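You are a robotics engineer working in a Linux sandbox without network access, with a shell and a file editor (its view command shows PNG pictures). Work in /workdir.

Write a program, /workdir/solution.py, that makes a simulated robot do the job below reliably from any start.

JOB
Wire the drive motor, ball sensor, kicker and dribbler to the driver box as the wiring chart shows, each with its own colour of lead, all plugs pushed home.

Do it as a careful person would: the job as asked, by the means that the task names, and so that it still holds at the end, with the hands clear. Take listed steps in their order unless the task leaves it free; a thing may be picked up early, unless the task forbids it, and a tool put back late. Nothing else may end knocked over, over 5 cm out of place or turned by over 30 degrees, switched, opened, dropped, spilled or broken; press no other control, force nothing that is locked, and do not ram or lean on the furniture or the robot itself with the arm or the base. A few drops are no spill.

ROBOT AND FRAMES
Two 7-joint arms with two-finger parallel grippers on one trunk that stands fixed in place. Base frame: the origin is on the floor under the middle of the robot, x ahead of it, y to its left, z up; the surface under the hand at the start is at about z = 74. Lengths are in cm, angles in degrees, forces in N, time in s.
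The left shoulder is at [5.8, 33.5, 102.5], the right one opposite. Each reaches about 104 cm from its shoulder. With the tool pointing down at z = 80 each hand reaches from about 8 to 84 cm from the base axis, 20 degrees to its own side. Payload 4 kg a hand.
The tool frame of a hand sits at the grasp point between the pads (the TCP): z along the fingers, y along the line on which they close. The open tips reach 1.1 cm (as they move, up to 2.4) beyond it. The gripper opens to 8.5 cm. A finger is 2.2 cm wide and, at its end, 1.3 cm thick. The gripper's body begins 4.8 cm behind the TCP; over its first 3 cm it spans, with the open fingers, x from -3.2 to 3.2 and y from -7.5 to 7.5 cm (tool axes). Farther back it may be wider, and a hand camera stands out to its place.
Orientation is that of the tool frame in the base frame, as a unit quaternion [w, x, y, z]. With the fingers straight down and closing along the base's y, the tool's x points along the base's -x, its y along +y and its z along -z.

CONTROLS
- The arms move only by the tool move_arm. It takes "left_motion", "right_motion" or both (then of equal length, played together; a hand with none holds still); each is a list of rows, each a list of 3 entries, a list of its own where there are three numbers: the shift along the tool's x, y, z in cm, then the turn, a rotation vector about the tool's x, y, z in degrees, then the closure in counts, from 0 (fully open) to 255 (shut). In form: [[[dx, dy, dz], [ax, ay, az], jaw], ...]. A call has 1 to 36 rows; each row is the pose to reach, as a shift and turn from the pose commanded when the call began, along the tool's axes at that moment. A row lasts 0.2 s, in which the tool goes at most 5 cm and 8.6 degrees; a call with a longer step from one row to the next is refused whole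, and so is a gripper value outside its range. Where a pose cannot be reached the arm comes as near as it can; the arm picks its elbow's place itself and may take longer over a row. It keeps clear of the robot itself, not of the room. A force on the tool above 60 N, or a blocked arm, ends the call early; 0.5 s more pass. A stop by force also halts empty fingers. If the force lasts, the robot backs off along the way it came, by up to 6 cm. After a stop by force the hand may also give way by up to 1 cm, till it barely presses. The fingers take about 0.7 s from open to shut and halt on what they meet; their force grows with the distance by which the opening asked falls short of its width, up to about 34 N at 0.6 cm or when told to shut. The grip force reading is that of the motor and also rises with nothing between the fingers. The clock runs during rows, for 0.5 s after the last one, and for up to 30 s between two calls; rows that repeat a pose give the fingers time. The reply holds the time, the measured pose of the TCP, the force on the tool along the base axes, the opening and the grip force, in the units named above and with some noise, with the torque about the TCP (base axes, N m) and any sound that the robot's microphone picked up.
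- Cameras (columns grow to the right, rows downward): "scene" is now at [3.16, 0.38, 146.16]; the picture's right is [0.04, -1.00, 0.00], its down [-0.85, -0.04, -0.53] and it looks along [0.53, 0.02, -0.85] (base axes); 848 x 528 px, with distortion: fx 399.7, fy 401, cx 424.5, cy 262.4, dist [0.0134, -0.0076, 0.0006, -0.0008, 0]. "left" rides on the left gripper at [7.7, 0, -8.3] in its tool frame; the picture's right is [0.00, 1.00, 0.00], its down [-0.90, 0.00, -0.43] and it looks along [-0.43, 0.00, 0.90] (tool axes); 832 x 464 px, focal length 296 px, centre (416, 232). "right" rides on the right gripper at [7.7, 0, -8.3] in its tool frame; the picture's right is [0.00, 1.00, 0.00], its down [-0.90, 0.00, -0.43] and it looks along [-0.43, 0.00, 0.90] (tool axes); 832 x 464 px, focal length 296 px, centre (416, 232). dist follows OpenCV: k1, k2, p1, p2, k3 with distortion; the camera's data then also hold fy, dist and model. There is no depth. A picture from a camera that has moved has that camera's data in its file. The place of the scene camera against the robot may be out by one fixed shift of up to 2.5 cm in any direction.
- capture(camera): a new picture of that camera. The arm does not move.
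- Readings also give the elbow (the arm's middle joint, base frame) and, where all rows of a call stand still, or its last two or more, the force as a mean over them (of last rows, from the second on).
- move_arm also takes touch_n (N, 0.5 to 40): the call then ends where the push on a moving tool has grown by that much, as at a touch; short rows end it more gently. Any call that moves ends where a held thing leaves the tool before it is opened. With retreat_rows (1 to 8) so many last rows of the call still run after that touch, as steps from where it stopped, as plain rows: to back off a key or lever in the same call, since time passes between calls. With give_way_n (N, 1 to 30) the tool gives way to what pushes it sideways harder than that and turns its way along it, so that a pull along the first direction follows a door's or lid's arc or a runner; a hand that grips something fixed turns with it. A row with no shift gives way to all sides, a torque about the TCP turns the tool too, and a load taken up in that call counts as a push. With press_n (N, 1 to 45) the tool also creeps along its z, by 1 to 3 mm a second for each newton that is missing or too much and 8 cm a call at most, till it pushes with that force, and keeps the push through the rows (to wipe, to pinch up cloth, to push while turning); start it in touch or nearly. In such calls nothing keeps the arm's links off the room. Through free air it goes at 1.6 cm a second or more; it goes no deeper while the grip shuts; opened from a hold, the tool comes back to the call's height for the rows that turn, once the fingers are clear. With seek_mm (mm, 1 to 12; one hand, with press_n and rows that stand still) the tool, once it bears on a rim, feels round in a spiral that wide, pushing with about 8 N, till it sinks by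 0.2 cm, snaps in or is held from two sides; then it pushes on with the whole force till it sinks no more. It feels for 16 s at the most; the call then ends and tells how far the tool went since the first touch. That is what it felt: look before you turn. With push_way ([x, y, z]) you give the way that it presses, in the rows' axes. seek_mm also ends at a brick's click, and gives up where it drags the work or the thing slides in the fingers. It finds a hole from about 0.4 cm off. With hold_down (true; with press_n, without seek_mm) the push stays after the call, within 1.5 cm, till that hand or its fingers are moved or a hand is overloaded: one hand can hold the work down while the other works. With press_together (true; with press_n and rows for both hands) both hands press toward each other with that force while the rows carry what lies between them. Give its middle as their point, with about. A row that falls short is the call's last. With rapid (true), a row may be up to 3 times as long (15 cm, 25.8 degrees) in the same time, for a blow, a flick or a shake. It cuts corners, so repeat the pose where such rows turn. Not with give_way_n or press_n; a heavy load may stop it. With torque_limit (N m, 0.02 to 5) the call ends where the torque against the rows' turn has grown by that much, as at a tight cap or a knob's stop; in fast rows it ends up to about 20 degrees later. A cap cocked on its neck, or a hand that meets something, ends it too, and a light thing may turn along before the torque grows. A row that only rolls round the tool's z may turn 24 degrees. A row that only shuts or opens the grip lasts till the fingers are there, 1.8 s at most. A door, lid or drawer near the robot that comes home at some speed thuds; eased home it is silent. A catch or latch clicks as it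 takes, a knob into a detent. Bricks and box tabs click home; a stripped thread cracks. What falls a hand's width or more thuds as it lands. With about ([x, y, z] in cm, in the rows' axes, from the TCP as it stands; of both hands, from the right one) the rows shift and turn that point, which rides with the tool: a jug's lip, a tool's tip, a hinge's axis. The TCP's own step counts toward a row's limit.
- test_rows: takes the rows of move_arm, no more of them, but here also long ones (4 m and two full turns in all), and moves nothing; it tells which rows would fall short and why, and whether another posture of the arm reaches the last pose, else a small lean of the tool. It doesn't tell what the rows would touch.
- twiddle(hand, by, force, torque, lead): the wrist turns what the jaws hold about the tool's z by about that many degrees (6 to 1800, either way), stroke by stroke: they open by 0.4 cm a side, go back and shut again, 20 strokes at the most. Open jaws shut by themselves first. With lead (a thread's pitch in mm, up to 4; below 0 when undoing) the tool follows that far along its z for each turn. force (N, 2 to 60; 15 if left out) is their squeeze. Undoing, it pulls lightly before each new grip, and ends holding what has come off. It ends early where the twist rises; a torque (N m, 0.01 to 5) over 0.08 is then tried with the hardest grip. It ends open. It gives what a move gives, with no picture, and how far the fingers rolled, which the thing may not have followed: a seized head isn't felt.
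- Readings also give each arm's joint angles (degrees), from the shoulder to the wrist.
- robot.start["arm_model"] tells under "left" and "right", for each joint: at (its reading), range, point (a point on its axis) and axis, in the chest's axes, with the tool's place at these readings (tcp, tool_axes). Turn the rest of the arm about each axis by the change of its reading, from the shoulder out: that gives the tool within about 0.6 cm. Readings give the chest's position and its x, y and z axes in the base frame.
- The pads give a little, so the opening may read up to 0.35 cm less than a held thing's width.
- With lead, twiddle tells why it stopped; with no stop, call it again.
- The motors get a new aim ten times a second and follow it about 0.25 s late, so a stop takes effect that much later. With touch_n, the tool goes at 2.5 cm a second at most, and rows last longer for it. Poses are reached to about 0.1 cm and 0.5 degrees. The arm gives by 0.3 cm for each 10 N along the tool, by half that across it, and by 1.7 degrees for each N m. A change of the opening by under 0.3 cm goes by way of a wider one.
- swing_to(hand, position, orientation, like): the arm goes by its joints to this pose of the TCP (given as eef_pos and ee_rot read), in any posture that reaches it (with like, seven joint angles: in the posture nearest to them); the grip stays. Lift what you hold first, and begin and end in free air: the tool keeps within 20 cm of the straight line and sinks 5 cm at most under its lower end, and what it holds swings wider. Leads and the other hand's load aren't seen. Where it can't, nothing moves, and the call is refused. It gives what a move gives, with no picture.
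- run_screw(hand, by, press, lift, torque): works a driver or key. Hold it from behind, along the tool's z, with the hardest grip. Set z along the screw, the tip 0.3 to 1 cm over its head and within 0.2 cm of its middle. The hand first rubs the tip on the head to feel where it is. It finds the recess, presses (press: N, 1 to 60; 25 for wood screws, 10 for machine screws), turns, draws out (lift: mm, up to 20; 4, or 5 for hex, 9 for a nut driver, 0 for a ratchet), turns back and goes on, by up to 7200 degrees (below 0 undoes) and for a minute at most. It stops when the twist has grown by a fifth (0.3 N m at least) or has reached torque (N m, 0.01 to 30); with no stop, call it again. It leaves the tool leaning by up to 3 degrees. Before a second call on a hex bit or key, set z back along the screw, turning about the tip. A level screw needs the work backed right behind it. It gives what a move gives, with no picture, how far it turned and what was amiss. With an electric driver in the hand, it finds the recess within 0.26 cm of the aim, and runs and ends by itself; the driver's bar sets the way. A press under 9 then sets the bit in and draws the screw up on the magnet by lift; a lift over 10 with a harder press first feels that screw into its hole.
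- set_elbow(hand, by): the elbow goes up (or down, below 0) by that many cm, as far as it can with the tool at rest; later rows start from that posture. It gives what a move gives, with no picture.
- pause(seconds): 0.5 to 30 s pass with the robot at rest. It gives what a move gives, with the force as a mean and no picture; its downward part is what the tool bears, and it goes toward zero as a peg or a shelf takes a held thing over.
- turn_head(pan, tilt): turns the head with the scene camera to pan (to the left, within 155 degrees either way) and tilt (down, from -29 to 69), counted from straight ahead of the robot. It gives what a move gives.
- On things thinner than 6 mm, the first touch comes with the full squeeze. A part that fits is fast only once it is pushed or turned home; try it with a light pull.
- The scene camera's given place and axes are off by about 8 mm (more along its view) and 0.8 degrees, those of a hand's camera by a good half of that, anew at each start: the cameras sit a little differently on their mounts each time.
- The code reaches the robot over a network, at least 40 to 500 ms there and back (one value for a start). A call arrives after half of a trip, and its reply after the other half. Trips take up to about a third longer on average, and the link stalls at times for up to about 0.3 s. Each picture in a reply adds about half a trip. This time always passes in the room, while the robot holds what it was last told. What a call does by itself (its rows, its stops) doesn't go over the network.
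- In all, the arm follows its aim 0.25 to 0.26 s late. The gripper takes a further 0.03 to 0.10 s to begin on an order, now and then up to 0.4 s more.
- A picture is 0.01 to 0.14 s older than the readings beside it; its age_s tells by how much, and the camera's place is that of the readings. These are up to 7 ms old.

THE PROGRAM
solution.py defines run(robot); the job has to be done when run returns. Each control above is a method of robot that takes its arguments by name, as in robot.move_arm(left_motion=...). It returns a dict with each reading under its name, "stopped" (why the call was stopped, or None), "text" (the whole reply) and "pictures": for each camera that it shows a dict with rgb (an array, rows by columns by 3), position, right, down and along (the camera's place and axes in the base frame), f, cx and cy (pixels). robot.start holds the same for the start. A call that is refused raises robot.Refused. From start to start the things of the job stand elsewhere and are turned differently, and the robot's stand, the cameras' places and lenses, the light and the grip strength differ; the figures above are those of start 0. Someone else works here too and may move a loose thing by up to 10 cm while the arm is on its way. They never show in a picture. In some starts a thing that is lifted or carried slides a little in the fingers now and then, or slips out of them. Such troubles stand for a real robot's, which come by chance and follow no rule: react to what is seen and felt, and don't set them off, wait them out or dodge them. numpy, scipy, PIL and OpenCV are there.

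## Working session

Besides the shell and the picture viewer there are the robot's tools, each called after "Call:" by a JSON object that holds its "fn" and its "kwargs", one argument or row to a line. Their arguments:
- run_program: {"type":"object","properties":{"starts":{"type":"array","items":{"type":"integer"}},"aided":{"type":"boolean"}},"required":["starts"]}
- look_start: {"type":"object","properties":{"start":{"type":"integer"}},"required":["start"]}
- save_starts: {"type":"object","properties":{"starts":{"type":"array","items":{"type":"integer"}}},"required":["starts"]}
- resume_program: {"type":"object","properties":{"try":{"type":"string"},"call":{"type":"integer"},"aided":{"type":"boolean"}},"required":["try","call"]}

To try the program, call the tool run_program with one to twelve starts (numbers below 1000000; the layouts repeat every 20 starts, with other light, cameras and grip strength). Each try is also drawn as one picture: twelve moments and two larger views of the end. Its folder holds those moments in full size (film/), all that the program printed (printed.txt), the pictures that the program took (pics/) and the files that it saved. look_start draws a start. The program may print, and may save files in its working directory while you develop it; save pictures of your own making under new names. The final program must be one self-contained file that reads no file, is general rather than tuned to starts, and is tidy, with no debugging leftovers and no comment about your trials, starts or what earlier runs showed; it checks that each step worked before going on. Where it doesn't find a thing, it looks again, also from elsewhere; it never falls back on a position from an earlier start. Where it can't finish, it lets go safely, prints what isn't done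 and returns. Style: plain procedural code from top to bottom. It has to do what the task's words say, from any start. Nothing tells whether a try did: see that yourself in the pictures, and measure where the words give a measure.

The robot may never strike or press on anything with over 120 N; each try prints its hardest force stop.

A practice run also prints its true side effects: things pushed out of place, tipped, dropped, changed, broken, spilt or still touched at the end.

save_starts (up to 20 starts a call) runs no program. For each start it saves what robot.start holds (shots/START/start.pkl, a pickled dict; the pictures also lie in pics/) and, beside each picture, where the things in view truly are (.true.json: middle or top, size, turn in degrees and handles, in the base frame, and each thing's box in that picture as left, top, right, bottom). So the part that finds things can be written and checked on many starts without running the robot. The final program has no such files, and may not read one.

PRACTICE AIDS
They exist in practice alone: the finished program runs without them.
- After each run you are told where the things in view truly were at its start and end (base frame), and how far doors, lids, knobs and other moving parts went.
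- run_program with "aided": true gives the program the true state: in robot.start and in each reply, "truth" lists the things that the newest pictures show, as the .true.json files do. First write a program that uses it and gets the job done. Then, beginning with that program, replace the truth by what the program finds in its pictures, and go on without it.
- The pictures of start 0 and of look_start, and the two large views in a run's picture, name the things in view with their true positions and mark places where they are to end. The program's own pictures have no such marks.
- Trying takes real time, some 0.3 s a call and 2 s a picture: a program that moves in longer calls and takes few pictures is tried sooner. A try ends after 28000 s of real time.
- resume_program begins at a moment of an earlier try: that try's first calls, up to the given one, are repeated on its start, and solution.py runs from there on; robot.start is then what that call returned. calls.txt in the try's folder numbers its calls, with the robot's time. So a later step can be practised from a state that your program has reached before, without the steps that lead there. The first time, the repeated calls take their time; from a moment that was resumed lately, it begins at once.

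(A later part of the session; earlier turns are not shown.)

Call:
{"fn": "run_program", "kwargs": {
  "starts": [1,5,6,8,10,14,16,19]
}}

```text
start 1: the program ran to its end; ended at 879 s after 415 calls; force stops 0; side effects: none; picture: runs/016_start1/film.png
truly, at the start (base frame, cm): red lead middle [38.9, 20.9, 74.3]; red plug middle [42.1, 8.4, 74.7], turned 124.0 degrees; red plug middle [46.8, 10.6, 74.7], turned 72.0 degrees; yellow lead middle [41.2, -17.5, 74.3]; yellow plug middle [44.4, -4.3, 74.7], turned 3.0 degrees; yellow plug middle [48.7, -7.2, 74.7], turned -105.0 degrees; blue lead middle [61.0, 21.7, 74.3]; blue plug middle [57.1, 9.8, 74.7], turned 80.0 degrees; blue plug middle [62.1, 8.5, 74.7], turned 87.0 degrees; green lead middle [42.6, -31.0, 74.4]; green plug middle [39.6, -17.5, 74.7], turned -86.0 degrees; green plug middle [47.3, -19.2, 74.7], turned -96.0 degrees
truly, at the end (base frame, cm): red lead middle [52.2, 10.7, 76.4]; red plug middle [62.5, -3.2, 78.4], turned -32.0 degrees; red plug middle [62.5, 25.0, 78.4], turned 16.0 degrees; yellow lead middle [52.1, -1.4, 76.1]; yellow plug middle [62.8, 12.0, 78.3], turned -82.0 degrees; yellow plug middle [62.8, -10.4, 78.3], turned -73.0 degrees; blue lead middle [51.8, -8.1, 76.3]; blue plug middle [62.5, -22.0, 78.4], turned -16.0 degrees; blue plug middle [62.5, 0.4, 78.4], turned 0.0 degrees; green lead middle [52.3, -20.9, 76.3]; green plug middle [62.5, -6.8, 78.4], turned -161.0 degrees; green plug middle [62.5, -35.0, 78.4], turned 163.0 degrees
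3.32, -24.42, 2.62], 'angles': [-23.51, 8.51, 0.0], 'gap': 3.0, 'room': 2.26, 'cost': 0.0, 'end_angles': [0, 10, 0], 'end': [-1.6, -30.0, 6.25]}
  # pic 66 call 357
  # close green [-12.88, -24.54, 0.67] ypr [-22.8, 0.7, -0.3] q 0.99 green [-12.87, -24.52, 0.67] ypr [-22.4, 0.7, -0.3] q 1.00
  # grip {'place': [-13.35, -24.32, 2.63], 'angles': [-22.37, 9.26, 0.0], 'gap': 3.0, 'room': 2.31, 'cost': 0.0, 'end_angles': [0, 10, 0], 'end': [-1.6, -30.0, 6.25]}
  # down [-0.04, -0.07, 0.02] [-0.4, -0.4, -0.3]
  # first 1.52 0.0 [0.7, -0.3, 1.1]
  # gap 1.43 [-0.4, -0.3, 0.0]
  # pic 67 call 367
  # hold [-0.3, 0.0, 2.16] 5.26 0.98 was [-0.21, 0.0, 2.06] 9.98
  # stopped 370 stopped in row 3 (right hand): it sank and bears again, or is held from two sides; the commanded pose is now t
  # 370 heard: snap
  # pushed -0.04 [-1.8, 0.0, 0.3]  it sank and bears again, or is held from two sides; the com
  # pic 68 call 375
  # seat 7 green [-1.37, -29.98, 4.25] ypr [-0.4, 0.1, 0.8] q 1.00
  # pic 69 call 378
  # pic 70 call 380
  # pic 71 call 382
  # survey 811.8 {0: -0.01, 1: -0.03, 2: 0.01, 3: -0.03, 5: -0.03, 6: -0.03, 7: 0.0} 
      green [-15.89, -1.17, 0.76] ypr [37.5, -0.8, 0.1] q 0.91
  # order ['green'] [] []
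plug_in green with the right hand 4
  # step True 15.26 [-15.89, -1.17, 0.76] {'place': [-16.37, -1.54, 2.93], 'angles': [37.53, 20.85, 0.0], 'gap': 2.0, 'room': 0.18, 'cost': 2.42, 'end_angles': [0, 20, 0], 'end': [-1.6, -1.8, 6.25]}
  # pic 72 call 385
  # close green [-15.89, -1.18, 0.72] ypr [37.5, 0.4, 0.6] q 0.91 green [-15.91, -1.19, 0.72] ypr [37.6, 0.5, 0.7] q 0.94
  # grip {'place': [-16.35, -1.54, 2.9], 'angles': [37.65, 19.47, 0.0], 'gap': 2.0, 'room': 0.18, 'cost': 2.43, 'end_angles': [0, 20, 0], 'end': [-1.6, -1.8, 6.25]}
  # down [-0.03, -0.02, 0.06] [-0.5, 0.1, 0.3]
  # first 1.52 0.1 [-0.5, 0.2, -0.1]
  # gap 1.41 [0.3, -0.6, 0.2]
  # pic 73 call 394
  # hold [0.11, 0.0, 2.37] 17.96 0.92 was [0.19, 0.0, 2.33] 20.01
  # stopped 399 stopped in row 3 (right hand): it sank and bears again, or is held from two sides; the commanded pose is now t
  # 399 heard: snap
  # pushed 0.01 [-1.3, 0.7, -0.2]  it sank and bears again, or is held from two sides; the com
  # pic 74 call 404
  # seat 4 green [-1.38, -1.77, 4.25] ypr [0.1, -0.0, -0.9] q 1.00
  # pic 75 call 407
  # pic 76 call 409
  # pic 77 call 411
  # survey 868.8 {0: -0.03, 1: -0.03, 2: 0.0, 3: -0.04, 4: -0.04, 5: -0.04, 6: -0.02, 7: -0.02}
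All eight plugs are home.
  # wall 1073 cpu 160

start 5: the program ran to its end; ended at 992 s after 474 calls; force stops 0; side effects: none; picture: runs/016_start5/film.png
truly, at the start (base frame, cm): red lead middle [38.5, 28.2, 74.3]; red plug middle [32.4, 16.8, 74.7], turned 82.0 degrees; red plug middle [37.3, 15.3, 74.7], turned 30.0 degrees; yellow lead middle [49.3, -19.9, 74.3]; yellow plug middle [42.5, -8.6, 74.7], turned -78.0 degrees; yellow plug middle [47.4, -6.8, 74.7], turned -66.0 degrees; blue lead middle [53.5, 30.4, 74.3]; blue plug middle [46.0, 19.7, 74.7], turned 140.0 degrees; blue plug middle [50.8, 17.6, 74.7], turned 123.0 degrees; green lead middle [33.2, -12.8, 74.3]; green plug middle [33.8, 0.2, 74.7], turned 158.0 degrees; green plug middle [38.8, -1.1, 74.7], turned 91.0 degrees; wiring chart middle [79.0, 13.2, 87.3], turned -91.0 degrees
truly, at the end (base frame, cm): red lead middle [47.2, 20.8, 76.5]; red plug middle [57.5, 6.8, 78.4], turned -44.0 degrees; red plug middle [57.5, 35.0, 78.4], turned -9.0 degrees; yellow lead middle [46.3, 10.6, 76.0]; yellow plug middle [57.8, 22.0, 78.3], turned -92.0 degrees; yellow plug middle [57.8, -0.4, 78.3], turned -52.0 degrees; blue lead middle [46.2, -0.5, 76.1]; blue plug middle [57.5, -12.0, 78.3], turned -51.0 degrees; blue plug middle [57.5, 10.4, 78.4], turned -19.0 degrees; green lead middle [47.3, -10.9, 76.4]; green plug middle [57.5, 3.2, 78.4], turned -172.0 degrees; green plug middle [57.5, -25.0, 78.4], turned -173.0 degrees
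s; the commanded pose is now th
  # 403 heard: snap
  # pushed 0.01 [0.3, -0.2, 0.1] it sank and bears again, or is held from two sides; the comm
  # pic 72 call 408
  # seat 3 red [-1.39, 1.8, 4.25] ypr [-0.3, 0.0, -0.4] q 1.00
  # pic 73 call 411
  # pic 74 call 413
  # pic 75 call 415
  # survey 878.7 {1: -0.04, 2: 0.01, 3: 0.01, 4: 0.02, 5: 0.01, 6: 0.0, 7: 0.03} 
      red [-14.96, 12.52, 0.79] ypr [24.2, 1.2, 3.5] q 0.74
  # order ['red'] [] []
drag red with the left hand None
  # step True 20.35 [-14.96, 12.52, 0.79] {'place': [-22.11, 8.04, 2.37], 'angles': [59.72, 0.0, 0.0], 'gap': 1.6, 'room': 0.07, 'cost': 3.35, 'point': [-22.11, 8.04, 0.19], 'length': 8.68, 'end_angles': None, 'end': [-17.0, 28.0, 2.37], 'note_ends': [[-16.4, 19.34, 0.0]]}
  # pic 76 call 420
  # cable grip [-23.04, 6.17, 2.37] [65.39, 0.0, 0.0] 0.24 10.7
  # down [-0.03, 0.04, 0.08] [-0.4, 0.6, -0.3]
  # first 0.45 0.1 [0.1, -1.2, -0.4]
  # gap 0.21 [-0.1, 0.3, 1.6]
  # dragged True [-17.08, 28.14, 4.0] 0.21 [0.0, -0.5, 0.5]
  # pic 77 call 434
  # pic 78 call 436
  # pic 79 call 438
  # survey 927.5 {1: -0.04, 2: -0.04, 3: 0.02, 4: -0.02, 5: -0.0, 6: -0.02, 7: 0.0} 
      red [-8.29, 32.7, 0.62] ypr [50.5, 0.3, 3.5] q 0.99
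  # order ['red'] [] []
plug_in red with the left hand 0
  # step True 12.41 [-8.29, 32.7, 0.62] {'place': [-8.64, 32.27, 2.64], 'angles': [50.48, 9.74, 0.0], 'gap': 3.0, 'room': 2.29, 'cost': 0.0, 'end_angles': [0, 10, 0], 'end': [-1.6, 30.0, 6.25]}
  # pic 80 call 443
  # close red [-8.3, 32.67, 0.65] ypr [49.9, -1.3, -1.2] q 0.97 red [-8.3, 32.66, 0.65] ypr [49.8, -1.4, -1.2] q 1.00
  # grip {'place': [-8.7, 32.19, 2.66], 'angles': [49.82, 11.36, 0.0], 'gap': 3.0, 'room': 2.3, 'cost': 0.0, 'end_angles': [0, 10, 0], 'end': [-1.6, 30.0, 6.25]}
  # down [0.01, 0.07, 0.1] [-0.1, 0.5, -0.3]
  # first 1.51 0.1 [-0.2, -0.3, -0.9]
  # gap 1.39 [-0.4, 0.3, 0.0]
  # pic 81 call 452
  # hold [-0.19, -0.0, 2.27] 8.08 0.98 was [-0.12, -0.0, 2.19] 9.88
  # stopped 457 stopped in row 3 (left hand): it sank and bears again, or is held from two sides; the commanded pose is now th
  # 457 heard: snap
  # pushed 0.02 [-1.4, 1.1, 0.4] it sank and bears again, or is held from two sides; the comm
  # pic 82 call 463
  # seat 0 red [-1.36, 30.0, 4.25] ypr [-0.1, 0.0, 1.0] q 1.00
  # pic 83 call 466
  # pic 84 call 468
  # pic 85 call 470
  # survey 981.9 {0: -0.03, 1: -0.03, 2: -0.0, 3: 0.03, 4: 0.06, 5: -0.01, 6: 0.02, 7: 0.02}
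All eight plugs are home.
  # wall 1180 cpu 187

start 6: the program ran to its end; ended at 1009 s after 496 calls; force stops 0; side effects: tr green lead a on the floor; tr green lead b on the floor; picture: runs/016_start6/film.png
truly, at the start (base frame, cm): red lead middle [35.0, 26.3, 74.3]; red plug middle [25.0, 18.0, 74.7], turned -152.0 degrees; red plug middle [29.1, 14.8, 74.7], turned 37.0 degrees; yellow lead middle [34.9, -13.2, 74.4]; yellow plug middle [40.3, -1.1, 74.7], turned -45.0 degrees; yellow plug middle [44.5, -4.2, 74.7], turned -38.0 degrees; blue lead middle [30.7, 13.9, 74.3]; blue plug middle [29.2, 0.9, 74.7], turned 114.0 degrees; blue plug middle [34.3, 2.0, 74.7], turned 13.0 degrees; green lead middle [29.1, -24.3, 74.3]; green plug middle [24.9, -12.0, 74.7], turned 174.0 degrees; green plug middle [30.1, -11.3, 74.7], turned 108.0 degrees; wiring chart middle [72.5, 4.3, 87.3], turned -99.0 degrees
truly, at the end (base frame, cm): red lead middle [37.3, 16.0, 76.3]; red plug middle [47.5, 1.8, 78.4], turned 5.0 degrees; red plug middle [47.5, 30.0, 78.4], turned 23.0 degrees; yellow lead middle [36.2, 5.3, 76.1]; yellow plug middle [47.8, 17.0, 78.3], turned -50.0 degrees; yellow plug middle [47.8, -5.4, 78.3], turned 132.0 degrees; blue lead middle [36.1, -5.4, 76.1]; blue plug middle [47.5, -17.0, 78.4], turned -21.0 degrees; blue plug middle [47.5, 5.4, 78.3], turned -21.0 degrees
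gth': 10.88, 'end_angles': None, 'end': [-13.0, 50.0, 2.37], 'note_ends': [[-17.67, 40.17, 0.0]]}
  # pic 68 call 388
  # cable grip [-17.43, 41.3, 2.37] [-119.69, 0.0, 0.0] 1.35 10.83
  # stopped 393 stopped in row 10 (left hand): the force on the tool changed by as much as was asked; the commanded pose now l
  # down [0.03, -0.18, 0.05] [0.3, -0.4, 0.3]
  # first 0.51 0.0 [-0.1, -0.3, 0.4]
  # gap 0.31 [-0.1, -0.2, 2.5]
  # dragged True [-13.02, 50.14, 4.03] 0.31 [-0.5, 0.1, -0.3]
  # pic 69 call 405
  # pic 70 call 408
  # pic 71 call 410
  # survey 845.7 {0: -0.02, 1: -0.01, 2: -0.03, 5: -0.04, 6: -0.04} 
      red [-19.46, 40.67, 0.63] ypr [-127.6, -1.2, -1.4] q 0.96
  # order ['red', 'green'] [] []
plug_in red with the left hand 3
  # step True 13.82 [-19.46, 40.67, 0.63] {'place': [-19.09, 41.15, 2.65], 'angles': [-127.57, 11.2, 0.0], 'gap': 3.0, 'room': 2.28, 'cost': 0.0, 'end_angles': [0, 10, 0], 'end': [-1.6, 1.8, 6.25]}
  # pic 72 call 417
  # close red [-19.46, 40.61, 0.69] ypr [-128.9, 0.3, -2.2] q 0.98 red [-19.45, 40.61, 0.69] ypr [-128.7, 0.4, -2.2] q 1.00
  # grip {'place': [-19.12, 41.02, 2.64], 'angles': [-128.74, 9.6, 0.0], 'gap': 3.0, 'room': 2.28, 'cost': 0.0, 'end_angles': [0, 10, 0], 'end': [-1.6, 1.8, 6.25]}
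  # down [-0.1, 0.05, -0.01] [-0.4, -0.1, -0.3]
  # first 1.56 0.0 [-0.3, 0.2, -0.4]
  # gap 1.41 [-0.5, -0.5, 0.0]
  # pic 73 call 430
  # hold [-0.26, 0.0, 2.04] 6.88 1.0 was [-0.19, 0.0, 2.0] 9.75
  # stopped 435 stopped in row 3 (left hand): it sank and bears again, or is held from two sides; the commanded pose is now th
  # 435 heard: snap
  # pushed -0.01 [-1.9, -0.2, -0.7] it sank and bears again, or is held from two sides; the comm
  # pic 74 call 441
  # seat 3 red [-1.39, 1.82, 4.25] ypr [-0.2, 0.0, 0.2] q 1.00
  # pic 75 call 444
  # pic 76 call 446
  # pic 77 call 448
  # survey 926.1 {0: -0.01, 1: -0.03, 2: -0.02, 3: -0.02, 5: -0.02, 6: -0.02}
  # order ['green'] [] []
  # pic 78 call 458
  # pic 79 call 460
  # pic 80 call 462
  # survey 949.1 {0: 0.01, 1: -0.03, 2: -0.01, 3: -0.01, 5: -0.03, 6: 0.0}
  # order ['green'] [] []
  # pic 81 call 472
  # pic 82 call 474
  # pic 83 call 476
  # survey 972.5 {0: -0.01, 1: -0.03, 2: -0.02, 3: -0.03, 5: -0.05, 6: -0.04}
  # order ['green'] [] []
  # pic 84 call 487
  # pic 85 call 489
  # pic 86 call 491
  # survey 997.1 {0: 0.0, 1: -0.02, 2: -0.01, 3: -0.02, 5: -0.03, 6: -0.03}
  # order ['green'] [] []
Not done: nothing that is left can be gripped.
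  # wall 1212 cpu 163

start 8: the program ran to its end; ended at 875 s after 418 calls; force stops 0; side effects: none; picture: runs/016_start8/film.png
truly, at the start (base frame, cm): red lead middle [25.0, 26.1, 74.2]; red plug middle [26.5, 13.2, 74.7], turned -73.0 degrees; red plug middle [31.4, 14.8, 74.7], turned -165.0 degrees; yellow lead middle [45.6, -30.8, 74.3]; yellow plug middle [42.4, -18.0, 74.7], turned -95.0 degrees; yellow plug middle [47.6, -17.7, 74.7], turned -83.0 degrees; blue lead middle [39.0, 9.8, 74.3]; blue plug middle [43.9, -2.4, 74.7], turned 138.0 degrees; blue plug middle [48.1, 0.7, 74.7], turned 127.0 degrees; green lead middle [25.9, -22.5, 74.2]; green plug middle [30.8, -10.5, 74.7], turned -29.0 degrees; green plug middle [35.1, -13.3, 74.7], turned -26.0 degrees; wiring chart middle [74.5, 2.8, 87.3], turned -92.0 degrees
truly, at the end (base frame, cm): red lead middle [42.2, 15.9, 76.5]; red plug middle [52.5, 1.8, 78.4], turned -22.0 degrees; red plug middle [52.5, 30.0, 78.4], turned 6.0 degrees; yellow lead middle [41.3, 5.3, 76.1]; yellow plug middle [52.8, 17.0, 78.3], turned -117.0 degrees; yellow plug middle [52.8, -5.4, 78.3], turned -69.0 degrees; blue lead middle [41.2, -5.5, 76.0]; blue plug middle [52.5, -17.0, 78.4], turned 13.0 degrees; blue plug middle [52.6, 5.4, 78.3], turned 84.0 degrees; green lead middle [42.3, -16.0, 76.4]; green plug middle [52.4, -1.8, 78.4], turned 159.0 degrees; green plug middle [52.5, -30.0, 78.4], turned -176.0 degrees
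 [-17.34, -33.22, 2.65], 'angles': [76.36, 10.9, 0.0], 'gap': 3.0, 'room': 2.32, 'cost': 0.0, 'end_angles': [0, 10, 0], 'end': [-1.6, -30.0, 6.25]}
  # pic 66 call 346
  # close green [-17.24, -32.58, 0.71] ypr [75.6, 1.2, -5.0] q 0.89 green [-17.27, -32.58, 0.71] ypr [76.4, 1.4, -3.6] q 0.96
  # grip {'place': [-17.39, -33.06, 2.63], 'angles': [76.42, 8.61, 0.0], 'gap': 3.0, 'room': 2.28, 'cost': 0.0, 'end_angles': [0, 10, 0], 'end': [-1.6, -30.0, 6.25]}
  # down [0.07, 0.04, -0.02] [0.7, 0.3, -1.0]
  # first 1.55 0.0 [0.7, 0.0, -0.1]
  # gap 1.39 [-0.3, 0.3, 0.2]
  # pic 67 call 358
  # hold [-0.2, 0.0, 2.05] 4.79 0.98 was [-0.16, 0.0, 1.95] 9.88
  # stopped 361 stopped in row 3 (right hand): it sank and bears again, or is held from two sides; the commanded pose is now t
  # 361 heard: snap
  # pushed -0.04 [-0.9, 0.2, -0.1]  it sank and bears again, or is held from two sides; the com
  # pic 68 call 366
  # seat 7 green [-1.3, -30.0, 4.25] ypr [-0.0, 0.0, -0.3] q 1.00
  # pic 69 call 369
  # pic 70 call 371
  # pic 71 call 373
  # survey 771.0 {0: -0.05, 1: -0.09, 2: -0.09, 3: -0.08, 5: -0.06, 6: -0.08, 7: -0.1} 
      green [-26.16, -25.8, 0.69] ypr [104.9, -1.3, 0.4] q 0.88
  # order ['green'] [] []
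plug_in green with the left hand 4
  # step False 14.94 [-26.16, -25.8, 0.69] {'place': [-26.06, -26.16, 2.58], 'angles': [104.92, 5.29, 0.0], 'gap': 3.0, 'room': 2.3, 'cost': 0.18, 'end_angles': [0, 4, 0], 'end': [-1.6, -1.8, 6.25]}
  # pic 72 call 387
  # close green [-26.19, -25.81, 0.66] ypr [104.5, -3.2, -1.1] q 0.91 green [-26.21, -25.79, 0.66] ypr [104.9, -3.1, -1.4] q 1.00
  # grip {'place': [-26.1, -26.22, 2.61], 'angles': [104.86, 7.1, 0.0], 'gap': 3.0, 'room': 2.32, 'cost': 0.18, 'end_angles': [0, 4, 0], 'end': [-1.6, -1.8, 6.25]}
  # down [-0.07, 0.11, 0.1] [0.3, 0.3, -0.2]
  # first 1.54 0.0 [-0.9, -0.3, 0.2]
  # gap 1.4 [0.2, 0.3, 0.4]
  # pic 73 call 399
  # hold [-0.09, 0.0, 2.18] 3.96 1.0 was [-0.06, -0.0, 2.08] 4.4
  # stopped 402 stopped in row 3 (left hand): it sank and bears again, or is held from two sides; the commanded pose is now th
  # 402 heard: snap
  # pushed 0.04 [-0.8, -0.3, -1.1] it sank and bears again, or is held from two sides; the comm
  # pic 74 call 407
  # seat 4 green [-1.43, -1.86, 4.25] ypr [0.4, 0.0, 0.2] q 1.00
  # pic 75 call 410
  # pic 76 call 412
  # pic 77 call 414
  # survey 866.7 {0: -0.03, 1: -0.04, 2: -0.05, 3: -0.04, 4: 0.05, 5: -0.05, 6: -0.04, 7: -0.02}
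All eight plugs are home.
  # wall 1030 cpu 151

start 10: the program ran to its end; ended at 1160 s after 463 calls; force stops 0; side effects: none; picture: runs/016_start10/film.png
truly, at the start (base frame, cm): red lead middle [35.1, 25.8, 74.3]; red plug middle [30.3, 13.8, 74.7], turned 88.0 degrees; red plug middle [35.4, 12.9, 74.7], turned 36.0 degrees; yellow lead middle [47.9, -15.9, 74.3]; yellow plug middle [47.5, -2.7, 74.7], turned -107.0 degrees; yellow plug middle [52.6, -3.6, 74.7], turned -95.0 degrees; blue lead middle [44.3, 17.0, 74.3]; blue plug middle [39.3, 5.0, 74.7], turned 152.0 degrees; blue plug middle [44.4, 4.0, 74.7], turned 136.0 degrees; green lead middle [32.6, -14.4, 74.3]; green plug middle [33.1, -1.4, 74.7], turned 158.0 degrees; green plug middle [38.2, -2.7, 74.7], turned 92.0 degrees
truly, at the end (base frame, cm): red lead middle [42.3, 15.8, 76.3]; red plug middle [52.6, 1.8, 78.3], turned 40.0 degrees; red plug middle [52.5, 30.0, 78.4], turned 5.0 degrees; yellow lead middle [41.2, 5.5, 76.1]; yellow plug middle [52.8, 17.0, 78.3], turned -90.0 degrees; yellow plug middle [52.8, -5.4, 78.3], turned -127.0 degrees; blue lead middle [41.2, -5.6, 76.0]; blue plug middle [52.5, -17.0, 78.4], turned -38.0 degrees; blue plug middle [52.6, 5.4, 78.3], turned -109.0 degrees; green lead middle [42.3, -15.9, 76.4]; green plug middle [52.5, -1.8, 78.4], turned -157.0 degrees; green plug middle [52.5, -30.0, 78.3], turned 167.0 degrees
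.75] {'place': [-17.08, 21.46, 2.66], 'angles': [-94.45, 11.69, 0.0], 'gap': 3.0, 'room': 2.3, 'cost': 0.0, 'end_angles': [0, 10, 0], 'end': [-1.6, 30.0, 6.25]}
  # pic 74 call 392
  # close red [-17.13, 20.88, 0.73] ypr [-94.5, -1.2, 1.0] q 0.98 red [-17.14, 20.89, 0.73] ypr [-94.6, -1.1, 0.9] q 1.00
  # grip {'place': [-17.09, 21.47, 2.66], 'angles': [-94.6, 11.12, 0.0], 'gap': 3.0, 'room': 2.27, 'cost': 0.0, 'end_angles': [0, 10, 0], 'end': [-1.6, 30.0, 6.25]}
  # down [-0.04, -0.09, -0.03] [0.2, 0.8, -0.3]
  # first 1.51 0.0 [0.4, -0.6, -0.7]
  # gap 1.4 [-0.7, -0.3, 0.5]
  # pic 75 call 404
  # hold [-0.11, 0.0, 1.97] 10.5 0.93 was [-0.12, 0.0, 1.96] 9.67
  # stopped 408 stopped in row 3 (left hand): it sank and bears again, or is held from two sides; the commanded pose is now th
  # 408 heard: snap
  # pushed -0.01 [0.3, 1.0, -0.5] it sank and bears again, or is held from two sides; the comm
  # pic 76 call 413
  # seat 0 red [-1.31, 30.02, 4.25] ypr [-0.2, -0.0, 0.2] q 1.00
  # pic 77 call 416
  # pic 78 call 418
  # pic 79 call 420
  # survey 1046.2 {0: -0.0, 1: 0.01, 2: 0.01, 4: 0.03, 5: 0.01, 6: 0.03, 7: 0.03} 
      red [-23.42, 22.91, 0.76] ypr [-83.5, -0.3, -0.6] q 1.00
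  # order ['red'] [] []
plug_in red with the right hand 3
  # step False 14.37 [-23.42, 22.91, 0.76] {'place': [-23.48, 23.46, 2.65], 'angles': [-83.47, 10.32, 0.0], 'gap': 3.0, 'room': 2.31, 'cost': 0.0, 'end_angles': [0, 10, 0], 'end': [-1.6, 1.8, 6.25]}
  # pic 80 call 434
  # close red [-23.41, 22.94, 0.72] ypr [-83.7, -0.5, -0.8] q 1.00 red [-23.4, 22.95, 0.72] ypr [-83.6, -0.5, -0.3] q 1.00
  # grip {'place': [-23.46, 23.51, 2.65], 'angles': [-83.64, 10.51, 0.0], 'gap': 3.0, 'room': 2.25, 'cost': 0.0, 'end_angles': [0, 10, 0], 'end': [-1.6, 1.8, 6.25]}
  # down [-0.02, -0.07, 0.05] [-0.2, 0.2, 1.0]
  # first 1.57 0.0 [-0.2, 0.3, -0.8]
  # gap 1.42 [0.2, 0.6, -0.6]
  # pic 81 call 444
  # hold [-0.06, -0.0, 2.07] 5.34 0.98 was [-0.14, 0.0, 2.06] 9.96
  # stopped 447 stopped in row 3 (right hand): it sank and bears again, or is held from two sides; the commanded pose is now t
  # 447 heard: snap
  # pushed 0.09 [-0.7, 0.0, 0.4]  it sank and bears again, or is held from two sides; the com
  # pic 82 call 452
  # seat 3 red [-1.35, 1.79, 4.25] ypr [0.3, -0.0, -0.2] q 1.00
  # pic 83 call 455
  # pic 84 call 457
  # pic 85 call 459
  # survey 1150.0 {0: -0.06, 1: -0.06, 2: -0.07, 3: -0.07, 4: -0.04, 5: -0.05, 6: -0.04, 7: -0.05}
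All eight plugs are home.
  # wall 1325 cpu 209

start 14: the program ran to its end; ended at 1622 s after 647 calls; force stops 0; side effects: none; picture: runs/016_start14/film.png
truly, at the start (base frame, cm): red lead middle [28.8, 11.8, 74.3]; red plug middle [25.5, -0.8, 74.7], turned 95.0 degrees; red plug middle [30.7, -1.1, 74.7], turned 43.0 degrees; yellow lead middle [36.5, -36.9, 74.3]; yellow plug middle [40.3, -24.3, 74.7], turned 62.0 degrees; yellow plug middle [44.9, -26.7, 74.7], turned -128.0 degrees; blue lead middle [43.8, -1.2, 74.3]; blue plug middle [43.3, -14.2, 74.7], turned 173.0 degrees; blue plug middle [48.4, -13.4, 74.7], turned 156.0 degrees; green lead middle [40.4, -25.8, 74.8]; green plug middle [33.5, -15.0, 74.7], turned 102.0 degrees; green plug middle [38.3, -13.0, 74.7], turned 114.0 degrees; wiring chart middle [74.3, -22.3, 87.3], turned -93.0 degrees
truly, at the end (base frame, cm): red lead middle [42.2, 5.8, 76.3]; red plug middle [52.5, -8.2, 78.4], turned -23.0 degrees; red plug middle [52.5, 20.0, 78.4], turned -23.0 degrees; yellow lead middle [31.8, -21.5, 74.2]; yellow plug middle [20.0, -24.6, 59.5], turned -21.0 degrees; yellow plug middle [52.8, -15.4, 78.3], turned -62.0 degrees; blue lead middle [41.2, -15.8, 76.1]; blue plug middle [52.6, -27.0, 78.3], turned 4.0 degrees; blue plug middle [52.6, -4.6, 78.3], turned 64.0 degrees; green lead middle [42.1, -25.9, 76.4]; green plug middle [52.5, -11.8, 78.4], turned -162.0 degrees; green plug middle [52.5, -40.0, 78.3], turned 145.0 degrees
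28 [0.5, -0.5, 0.3]
  # dragged True [-22.95, -11.99, 5.65] 0.28 [-0.8, 0.2, -0.1]
  # pic 100 call 571
  # pic 101 call 574
  # pic 102 call 576
  # survey 1451.7 {0: -0.04, 2: -0.03, 3: -0.04, 4: -0.03, 5: 0.02, 6: -0.05, 7: 0.02} 
      yellow [-31.31, -2.12, 5.94] ypr [82.2, 0.5, -0.7] q 0.16
  # order ['yellow'] [] []
  # pic 103 call 583
  # pic 104 call 585
  # pic 105 call 587
  # survey 1473.6 {0: -0.03, 2: -0.05, 3: -0.02, 4: -0.02, 5: -0.01, 6: -0.03, 7: -0.0} 
      yellow [-32.78, -11.41, 0.62] ypr [175.8, 0.8, 0.8] q 0.24
  # order ['yellow'] [] []
drag yellow with the right hand None
  # step True 33.19 [-32.78, -11.41, 0.62] {'place': [-24.34, -11.72, 4.1], 'angles': [182.76, 0.0, 0.0], 'gap': 1.6, 'room': 1.28, 'cost': 2.19, 'point': [-24.34, -11.72, 2.63], 'length': 9.06, 'end_angles': None, 'end': [-21.0, -22.0, 4.1], 'note_ends': [[-27.12, -15.32, 0.0]]}
  # pic 106 call 593
  # cable grip [-24.42, -11.73, 4.1] [182.34, 0.0, 0.0] 1.32 8.99
  # down [0.03, 0.01, 0.06] [-0.2, 0.4, -0.2]
  # first 0.59 0.0 [0.4, 0.9, 0.4]
  # gap 0.28 [0.0, 0.6, -0.3]
  # stopped 599 stopped in row 4 (right hand): the force on the tool changed by as much as was asked; the commanded pose now l
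  # dragged False [-22.12, -17.56, 6.11] 0.28 [2.2, 3.3, -0.6]
  # FAILED
  # pic 107 call 609
  # pic 108 call 611
  # pic 109 call 613
  # survey 1538.3 {0: -0.04, 2: -0.07, 3: -0.04, 4: -0.02, 5: -0.01, 6: -0.05, 7: -0.0}
  # order ['yellow'] [] []
  # pic 110 call 622
  # pic 111 call 624
  # 625 left hand out of reach, approached as far as the arm can: row 4 (row 4: joint 4, 6 at its end (1 is at the shoulder); short by 1.7 cm and 2.0 degrees)
  # pic 112 call 626
  # survey 1565.5 {0: -0.05, 2: -0.05, 3: -0.06, 4: -0.03, 5: 0.02, 6: -0.04, 7: 0.01} 
      yellow [-32.31, -13.28, 0.76] ypr [169.3, 4.2, 0.6] q 0.15
  # order ['yellow'] [] []
drag yellow with the left hand None
  # step True 34.86 [-32.31, -13.28, 0.76] {'place': [-28.07, -13.65, 3.75], 'angles': [-172.89, 0.0, 0.0], 'gap': 1.6, 'room': 1.13, 'cost': 1.86, 'point': [-28.07, -13.65, 2.28], 'length': 4.75, 'end_angles': None, 'end': [-23.0, -16.0, 3.75], 'note_ends': [[-27.5, -14.5, 0.0]]}
  # pic 113 call 630
  # cable grip [-28.12, -13.68, 3.71] [-173.04, 0.0, 0.0] 1.11 4.68
  # down [-0.02, -0.09, -0.18] [0.6, 0.1, 0.0]
  # first 0.47 0.0 [-0.1, -0.5, -0.1]
  # gap 0.27 [0.4, 0.1, 0.2]
  # dragged True [-23.12, -16.0, 5.87] 0.27 [-0.3, -0.8, 0.1]
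Not done: too many attempts.
  # wall 1724 cpu 236

start 16: the program ran to its end; ended at 1395 s after 642 calls; force stops 0; side effects: none; picture: runs/016_start16/film.png
truly, at the start (base frame, cm): red lead middle [28.2, 23.8, 74.4]; red plug middle [22.5, 12.1, 74.7], turned 153.0 degrees; red plug middle [27.2, 11.0, 74.7], turned 156.0 degrees; yellow lead middle [45.3, -21.1, 74.3]; yellow plug middle [39.0, -10.9, 74.7], turned -79.0 degrees; yellow plug middle [43.0, -7.7, 74.7], turned 76.0 degrees; blue lead middle [32.8, 20.4, 74.4]; blue plug middle [34.6, 7.5, 74.7], turned -59.0 degrees; blue plug middle [39.4, 9.2, 74.7], turned 33.0 degrees; green lead middle [24.3, -23.5, 74.3]; green plug middle [24.9, -10.5, 74.7], turned 158.0 degrees; green plug middle [30.0, -11.8, 74.7], turned 91.0 degrees; wiring chart middle [72.4, 4.4, 87.3], turned -80.0 degrees
truly, at the end (base frame, cm): red lead middle [37.4, 15.3, 76.4]; red plug middle [47.6, 1.8, 78.4], turned -22.0 degrees; red plug middle [47.5, 30.0, 78.4], turned -27.0 degrees; yellow lead middle [38.9, 6.4, 77.1]; yellow plug middle [47.8, 17.0, 78.3], turned 59.0 degrees; yellow plug middle [47.8, -5.4, 78.3], turned -81.0 degrees; blue lead middle [39.9, -0.2, 75.7]; blue plug middle [47.4, -16.9, 78.3], turned -103.0 degrees; blue plug middle [47.6, 5.4, 78.2], turned -168.0 degrees; green lead middle [37.3, -15.8, 76.5]; green plug middle [47.5, -1.8, 78.4], turned -171.0 degrees; green plug middle [47.5, -30.0, 78.4], turned -168.0 degrees
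gles': [-164.15, 10.16, 0.0], 'gap': 3.0, 'room': 2.13, 'cost': 0.0, 'end_angles': [0, 10, 0], 'end': [-1.6, 1.8, 6.25]}
  # pic 100 call 575
  # close red [-21.41, 47.34, 0.78] ypr [-164.6, 0.6, -2.4] q 0.95 red [-21.34, 47.35, 0.78] ypr [-164.4, 0.7, -1.9] q 1.00
  # grip {'place': [-20.85, 47.48, 2.64], 'angles': [-164.37, 9.26, 0.0], 'gap': 3.0, 'room': 2.3, 'cost': 0.0, 'end_angles': [0, 10, 0], 'end': [-1.6, 1.8, 6.25]}
  # down [-0.07, 0.12, -0.03] [0.1, -0.4, 0.4]
  # first 1.52 0.0 [-0.8, -0.3, -0.7]
  # gap 1.4 [-1.3, -0.5, 0.1]
  # pic 101 call 588
  # hold [-0.17, 0.0, 1.99] 7.54 0.98 was [-0.17, 0.0, 1.87] 10.2
  # stopped 592 stopped in row 3 (left hand): it sank and bears again, or is held from two sides; the commanded pose is now th
  # 592 heard: snap
  # pushed 0.03 [0.0, -1.0, -1.2] it sank and bears again, or is held from two sides; the comm
  # pic 102 call 597
  # seat 3 red [-1.37, 1.8, 4.25] ypr [-0.1, -0.0, 1.4] q 1.00
  # pic 103 call 600
  # pic 104 call 602
  # pic 105 call 604
  # survey 1331.5 {0: 0.03, 1: -0.01, 2: 0.11, 3: -0.02, 4: -0.02, 5: -0.04, 6: 0.04, 7: -0.05}
  # order [] [] []
push_again blue with the left hand 2
  # step True 6.24 [-1.51, 5.54, 4.27] {'place': [-2.03, 5.55, 6.1], 'angles': [-1.86, 9.98, 0.0], 'gap': 2.4, 'room': 0.45, 'cost': 0.24, 'end_angles': [0, 10, 0], 'end': [-1.6, 5.4, 6.25]}
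  # pic 106 call 608
  # close blue [-1.52, 5.53, 4.27] ypr [-2.6, -0.3, 3.2] q 0.93 blue [-1.54, 5.52, 4.27] ypr [-3.3, -0.6, 2.4] q 1.00
  # grip {'place': [-2.08, 5.55, 6.1], 'angles': [-3.28, 10.6, 0.0], 'gap': 2.4, 'room': 0.42, 'cost': 0.24, 'end_angles': [0, 10, 0], 'end': [-1.6, 5.4, 6.25]}
  # down [0.08, 0.03, -0.01] [1.0, 0.0, -0.6]
  # first 1.58 1.1 [-0.5, -1.1, 0.5]
  # gap 1.42 [0.7, -3.9, -0.8]
  #    press 0.14 [0.49, -2.37, 0.25]
  #    press 0.14 [-5.48, 0.38, 1.71]
  #    press 0.12 [-8.23, 0.09, 0.69]
  #    press -0.04 [-9.66, 1.05, 2.57]
  #    press -0.04 [-15.28, 0.6, 1.18]
  #    press -0.04 [-18.23, 2.12, 1.51]
  #    press -0.04 [-22.31, 0.91, 2.3]
  #    press -0.05 [-21.43, 0.2, 0.06]
  #    press -0.04 [-21.0, 0.28, 0.55]
  #    press -0.05 [-18.89, -0.8, -2.19]
  #    press -0.04 [-24.86, 1.72, 1.3]
  # pic 107 call 630
  # seat 2 blue [-1.38, 5.38, 4.25] ypr [0.3, -0.1, 0.1] q 1.00
  # pic 108 call 633
  # pic 109 call 635
  # pic 110 call 637
  # survey 1384.2 {0: 0.01, 1: -0.03, 2: -0.02, 3: -0.05, 4: -0.04, 5: -0.05, 6: 0.03, 7: -0.05}
All eight plugs are home.
  # wall 2004 cpu 268

start 19: the program ran to its end; ended at 1499 s after 634 calls; force stops 0; side effects: none; picture: runs/016_start19/film.png
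truly, at the start (base frame, cm): red lead middle [39.0, 26.9, 74.3]; red plug middle [37.4, 14.0, 74.7], turned 103.0 degrees; red plug middle [42.6, 14.4, 74.7], turned 51.0 degrees; yellow lead middle [41.9, -27.2, 74.3]; yellow plug middle [47.2, -15.1, 74.7], turned -133.0 degrees; yellow plug middle [51.4, -18.1, 74.7], turned -120.0 degrees; blue lead middle [50.7, 12.0, 74.3]; blue plug middle [47.9, 0.4, 74.7], turned -4.0 degrees; blue plug middle [52.8, -1.2, 74.7], turned 158.0 degrees; green lead middle [37.8, -8.0, 74.3]; green plug middle [36.2, 4.9, 74.7], turned 167.0 degrees; green plug middle [41.4, 4.5, 74.7], turned 101.0 degrees; wiring chart middle [80.4, 8.2, 87.3], turned -92.0 degrees
truly, at the end (base frame, cm): red lead middle [42.2, 15.8, 76.3]; red plug middle [52.5, 1.8, 78.4], turned -1.0 degrees; red plug middle [52.5, 30.0, 78.4], turned -10.0 degrees; yellow lead middle [42.2, 5.7, 75.6]; yellow plug middle [52.8, 17.0, 78.3], turned 88.0 degrees; yellow plug middle [52.8, -5.4, 78.3], turned -61.0 degrees; blue lead middle [41.4, -6.8, 76.1]; blue plug middle [52.5, -17.0, 78.4], turned -34.0 degrees; blue plug middle [52.5, 5.4, 78.3], turned -20.0 degrees; green lead middle [42.3, -15.9, 76.4]; green plug middle [52.5, -1.8, 78.4], turned 178.0 degrees; green plug middle [52.5, -30.0, 78.4], turned 168.0 degrees
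, 0.69] {'place': [-14.92, 27.29, 2.66], 'angles': [-69.46, 11.41, 0.0], 'gap': 3.0, 'room': 1.29, 'cost': 0.0, 'end_angles': [0, 10, 0], 'end': [-1.6, 30.0, 6.25]}
  # pic 85 call 569
  # close red [-14.69, 26.74, 0.66] ypr [-69.7, -1.8, -0.5] q 0.98 red [-14.67, 26.72, 0.66] ypr [-69.7, -1.7, -0.0] q 1.00
  # grip {'place': [-14.89, 27.3, 2.66], 'angles': [-69.65, 11.69, 0.0], 'gap': 3.0, 'room': 1.31, 'cost': 0.0, 'end_angles': [0, 10, 0], 'end': [-1.6, 30.0, 6.25]}
  # down [0.08, -0.06, 0.0] [-0.7, -0.6, 0.3]
  # first 1.49 0.0 [-1.0, -0.9, 0.3]
  # gap 1.41 [1.1, 0.6, -0.5]
  # pic 86 call 579
  # hold [-0.18, 0.0, 2.09] 9.69 1.0 was [-0.12, -0.0, 2.09] 10.0
  # stopped 584 stopped in row 3 (left hand): it sank and bears again, or is held from two sides; the commanded pose is now th
  # 584 heard: snap
  # pushed 0.03 [-1.3, -0.4, -0.2] it sank and bears again, or is held from two sides; the comm
  # pic 87 call 589
  # seat 0 red [-1.35, 30.0, 4.25] ypr [0.0, -0.0, 1.1] q 1.00
  # pic 88 call 593
  # pic 89 call 595
  # pic 90 call 597
  # survey 1413.1 {0: -0.08, 1: -0.07, 2: -0.1, 4: -0.08, 5: -0.05, 6: -0.12, 7: -0.13} 
      red [-19.31, 23.58, 0.64] ypr [-59.6, -0.7, 0.5] q 0.97
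  # order ['red'] [] []
plug_in red with the left hand 3
  # step True 13.41 [-19.31, 23.58, 0.64] {'place': [-19.49, 23.89, 2.57], 'angles': [-59.59, 4.67, 0.0], 'gap': 3.0, 'room': 2.29, 'cost': 0.18, 'end_angles': [0, 4, 0], 'end': [-1.6, 1.8, 6.25]}
  # pic 91 call 602
  # close red [-19.33, 23.56, 0.68] ypr [-59.5, -0.1, 3.1] q 0.97 red [-19.34, 23.55, 0.68] ypr [-59.6, -0.0, 2.7] q 1.00
  # grip {'place': [-19.51, 23.84, 2.56], 'angles': [-59.63, 4.03, 0.0], 'gap': 3.0, 'room': 2.3, 'cost': 0.18, 'end_angles': [0, 4, 0], 'end': [-1.6, 1.8, 6.25]}
  # down [-0.04, -0.14, -0.03] [0.7, 0.2, 0.7]
  # first 1.54 0.0 [0.0, -0.7, -0.4]
  # gap 1.39 [0.3, -0.4, 0.5]
  # pic 92 call 613
  # hold [-0.16, 0.0, 1.92] 3.22 1.0 was [-0.14, 0.0, 1.9] 4.43
  # stopped 616 stopped in row 3 (left hand): it sank and bears again, or is held from two sides; the commanded pose is now th
  # 616 heard: snap
  # pushed 0.02 [-0.5, -0.4, -0.3] it sank and bears again, or is held from two sides; the comm
  # pic 93 call 622
  # seat 3 red [-1.34, 1.81, 4.25] ypr [-0.3, 0.1, 0.7] q 1.00
  # pic 94 call 626
  # pic 95 call 628
  # pic 96 call 630
  # survey 1486.1 {0: -0.07, 1: -0.08, 2: -0.09, 3: -0.09, 4: -0.09, 5: -0.07, 6: -0.13, 7: -0.13}
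All eight plugs are home.
  # wall 1749 cpu 207
```

```bash
cd /workdir; ls; ls dev runs | head -100; wc -l dev/p*.py solution.py
```

```text
dev
pics
runs
shots
solution.py
start0
v
dev:
base.py
build.py
cal.py
cal2.py
calls.py
col.py
dry.py
ed.py
hook.py
kin.py
mont.py
off.py
p1_head.py
p2_see.py
p3_plugs.py
p4_handle.py
p5_main.py
pics.py
plan.py
plugdim.py
rigdim.py
sc.py
show.sh
sum.sh
t_main.py
vis.py

runs:
002_start0
003_start0
004_start0
005_start0
006_start0
007_start13
007_start3
008_start13
008_start17
008_start3
008_start9
009_start0
010_start0
011_start0
011_start2
011_start4
011_start5
011_start6
011_start7
012_start6
013_start0
013_start1
013_start3
013_start5
013_start6
013_start9
014_start1
015_start1
016_start1
016_start10
016_start14
016_start16
016_start19
016_start5
016_start6
016_start8
   333 dev/p1_head.py
   272 dev/p2_see.py
   276 dev/p3_plugs.py
   487 dev/p4_handle.py
   161 dev/p5_main.py
     9 dev/pics.py
    20 dev/plan.py
    20 dev/plugdim.py
  1580 solution.py
  3158 total
```

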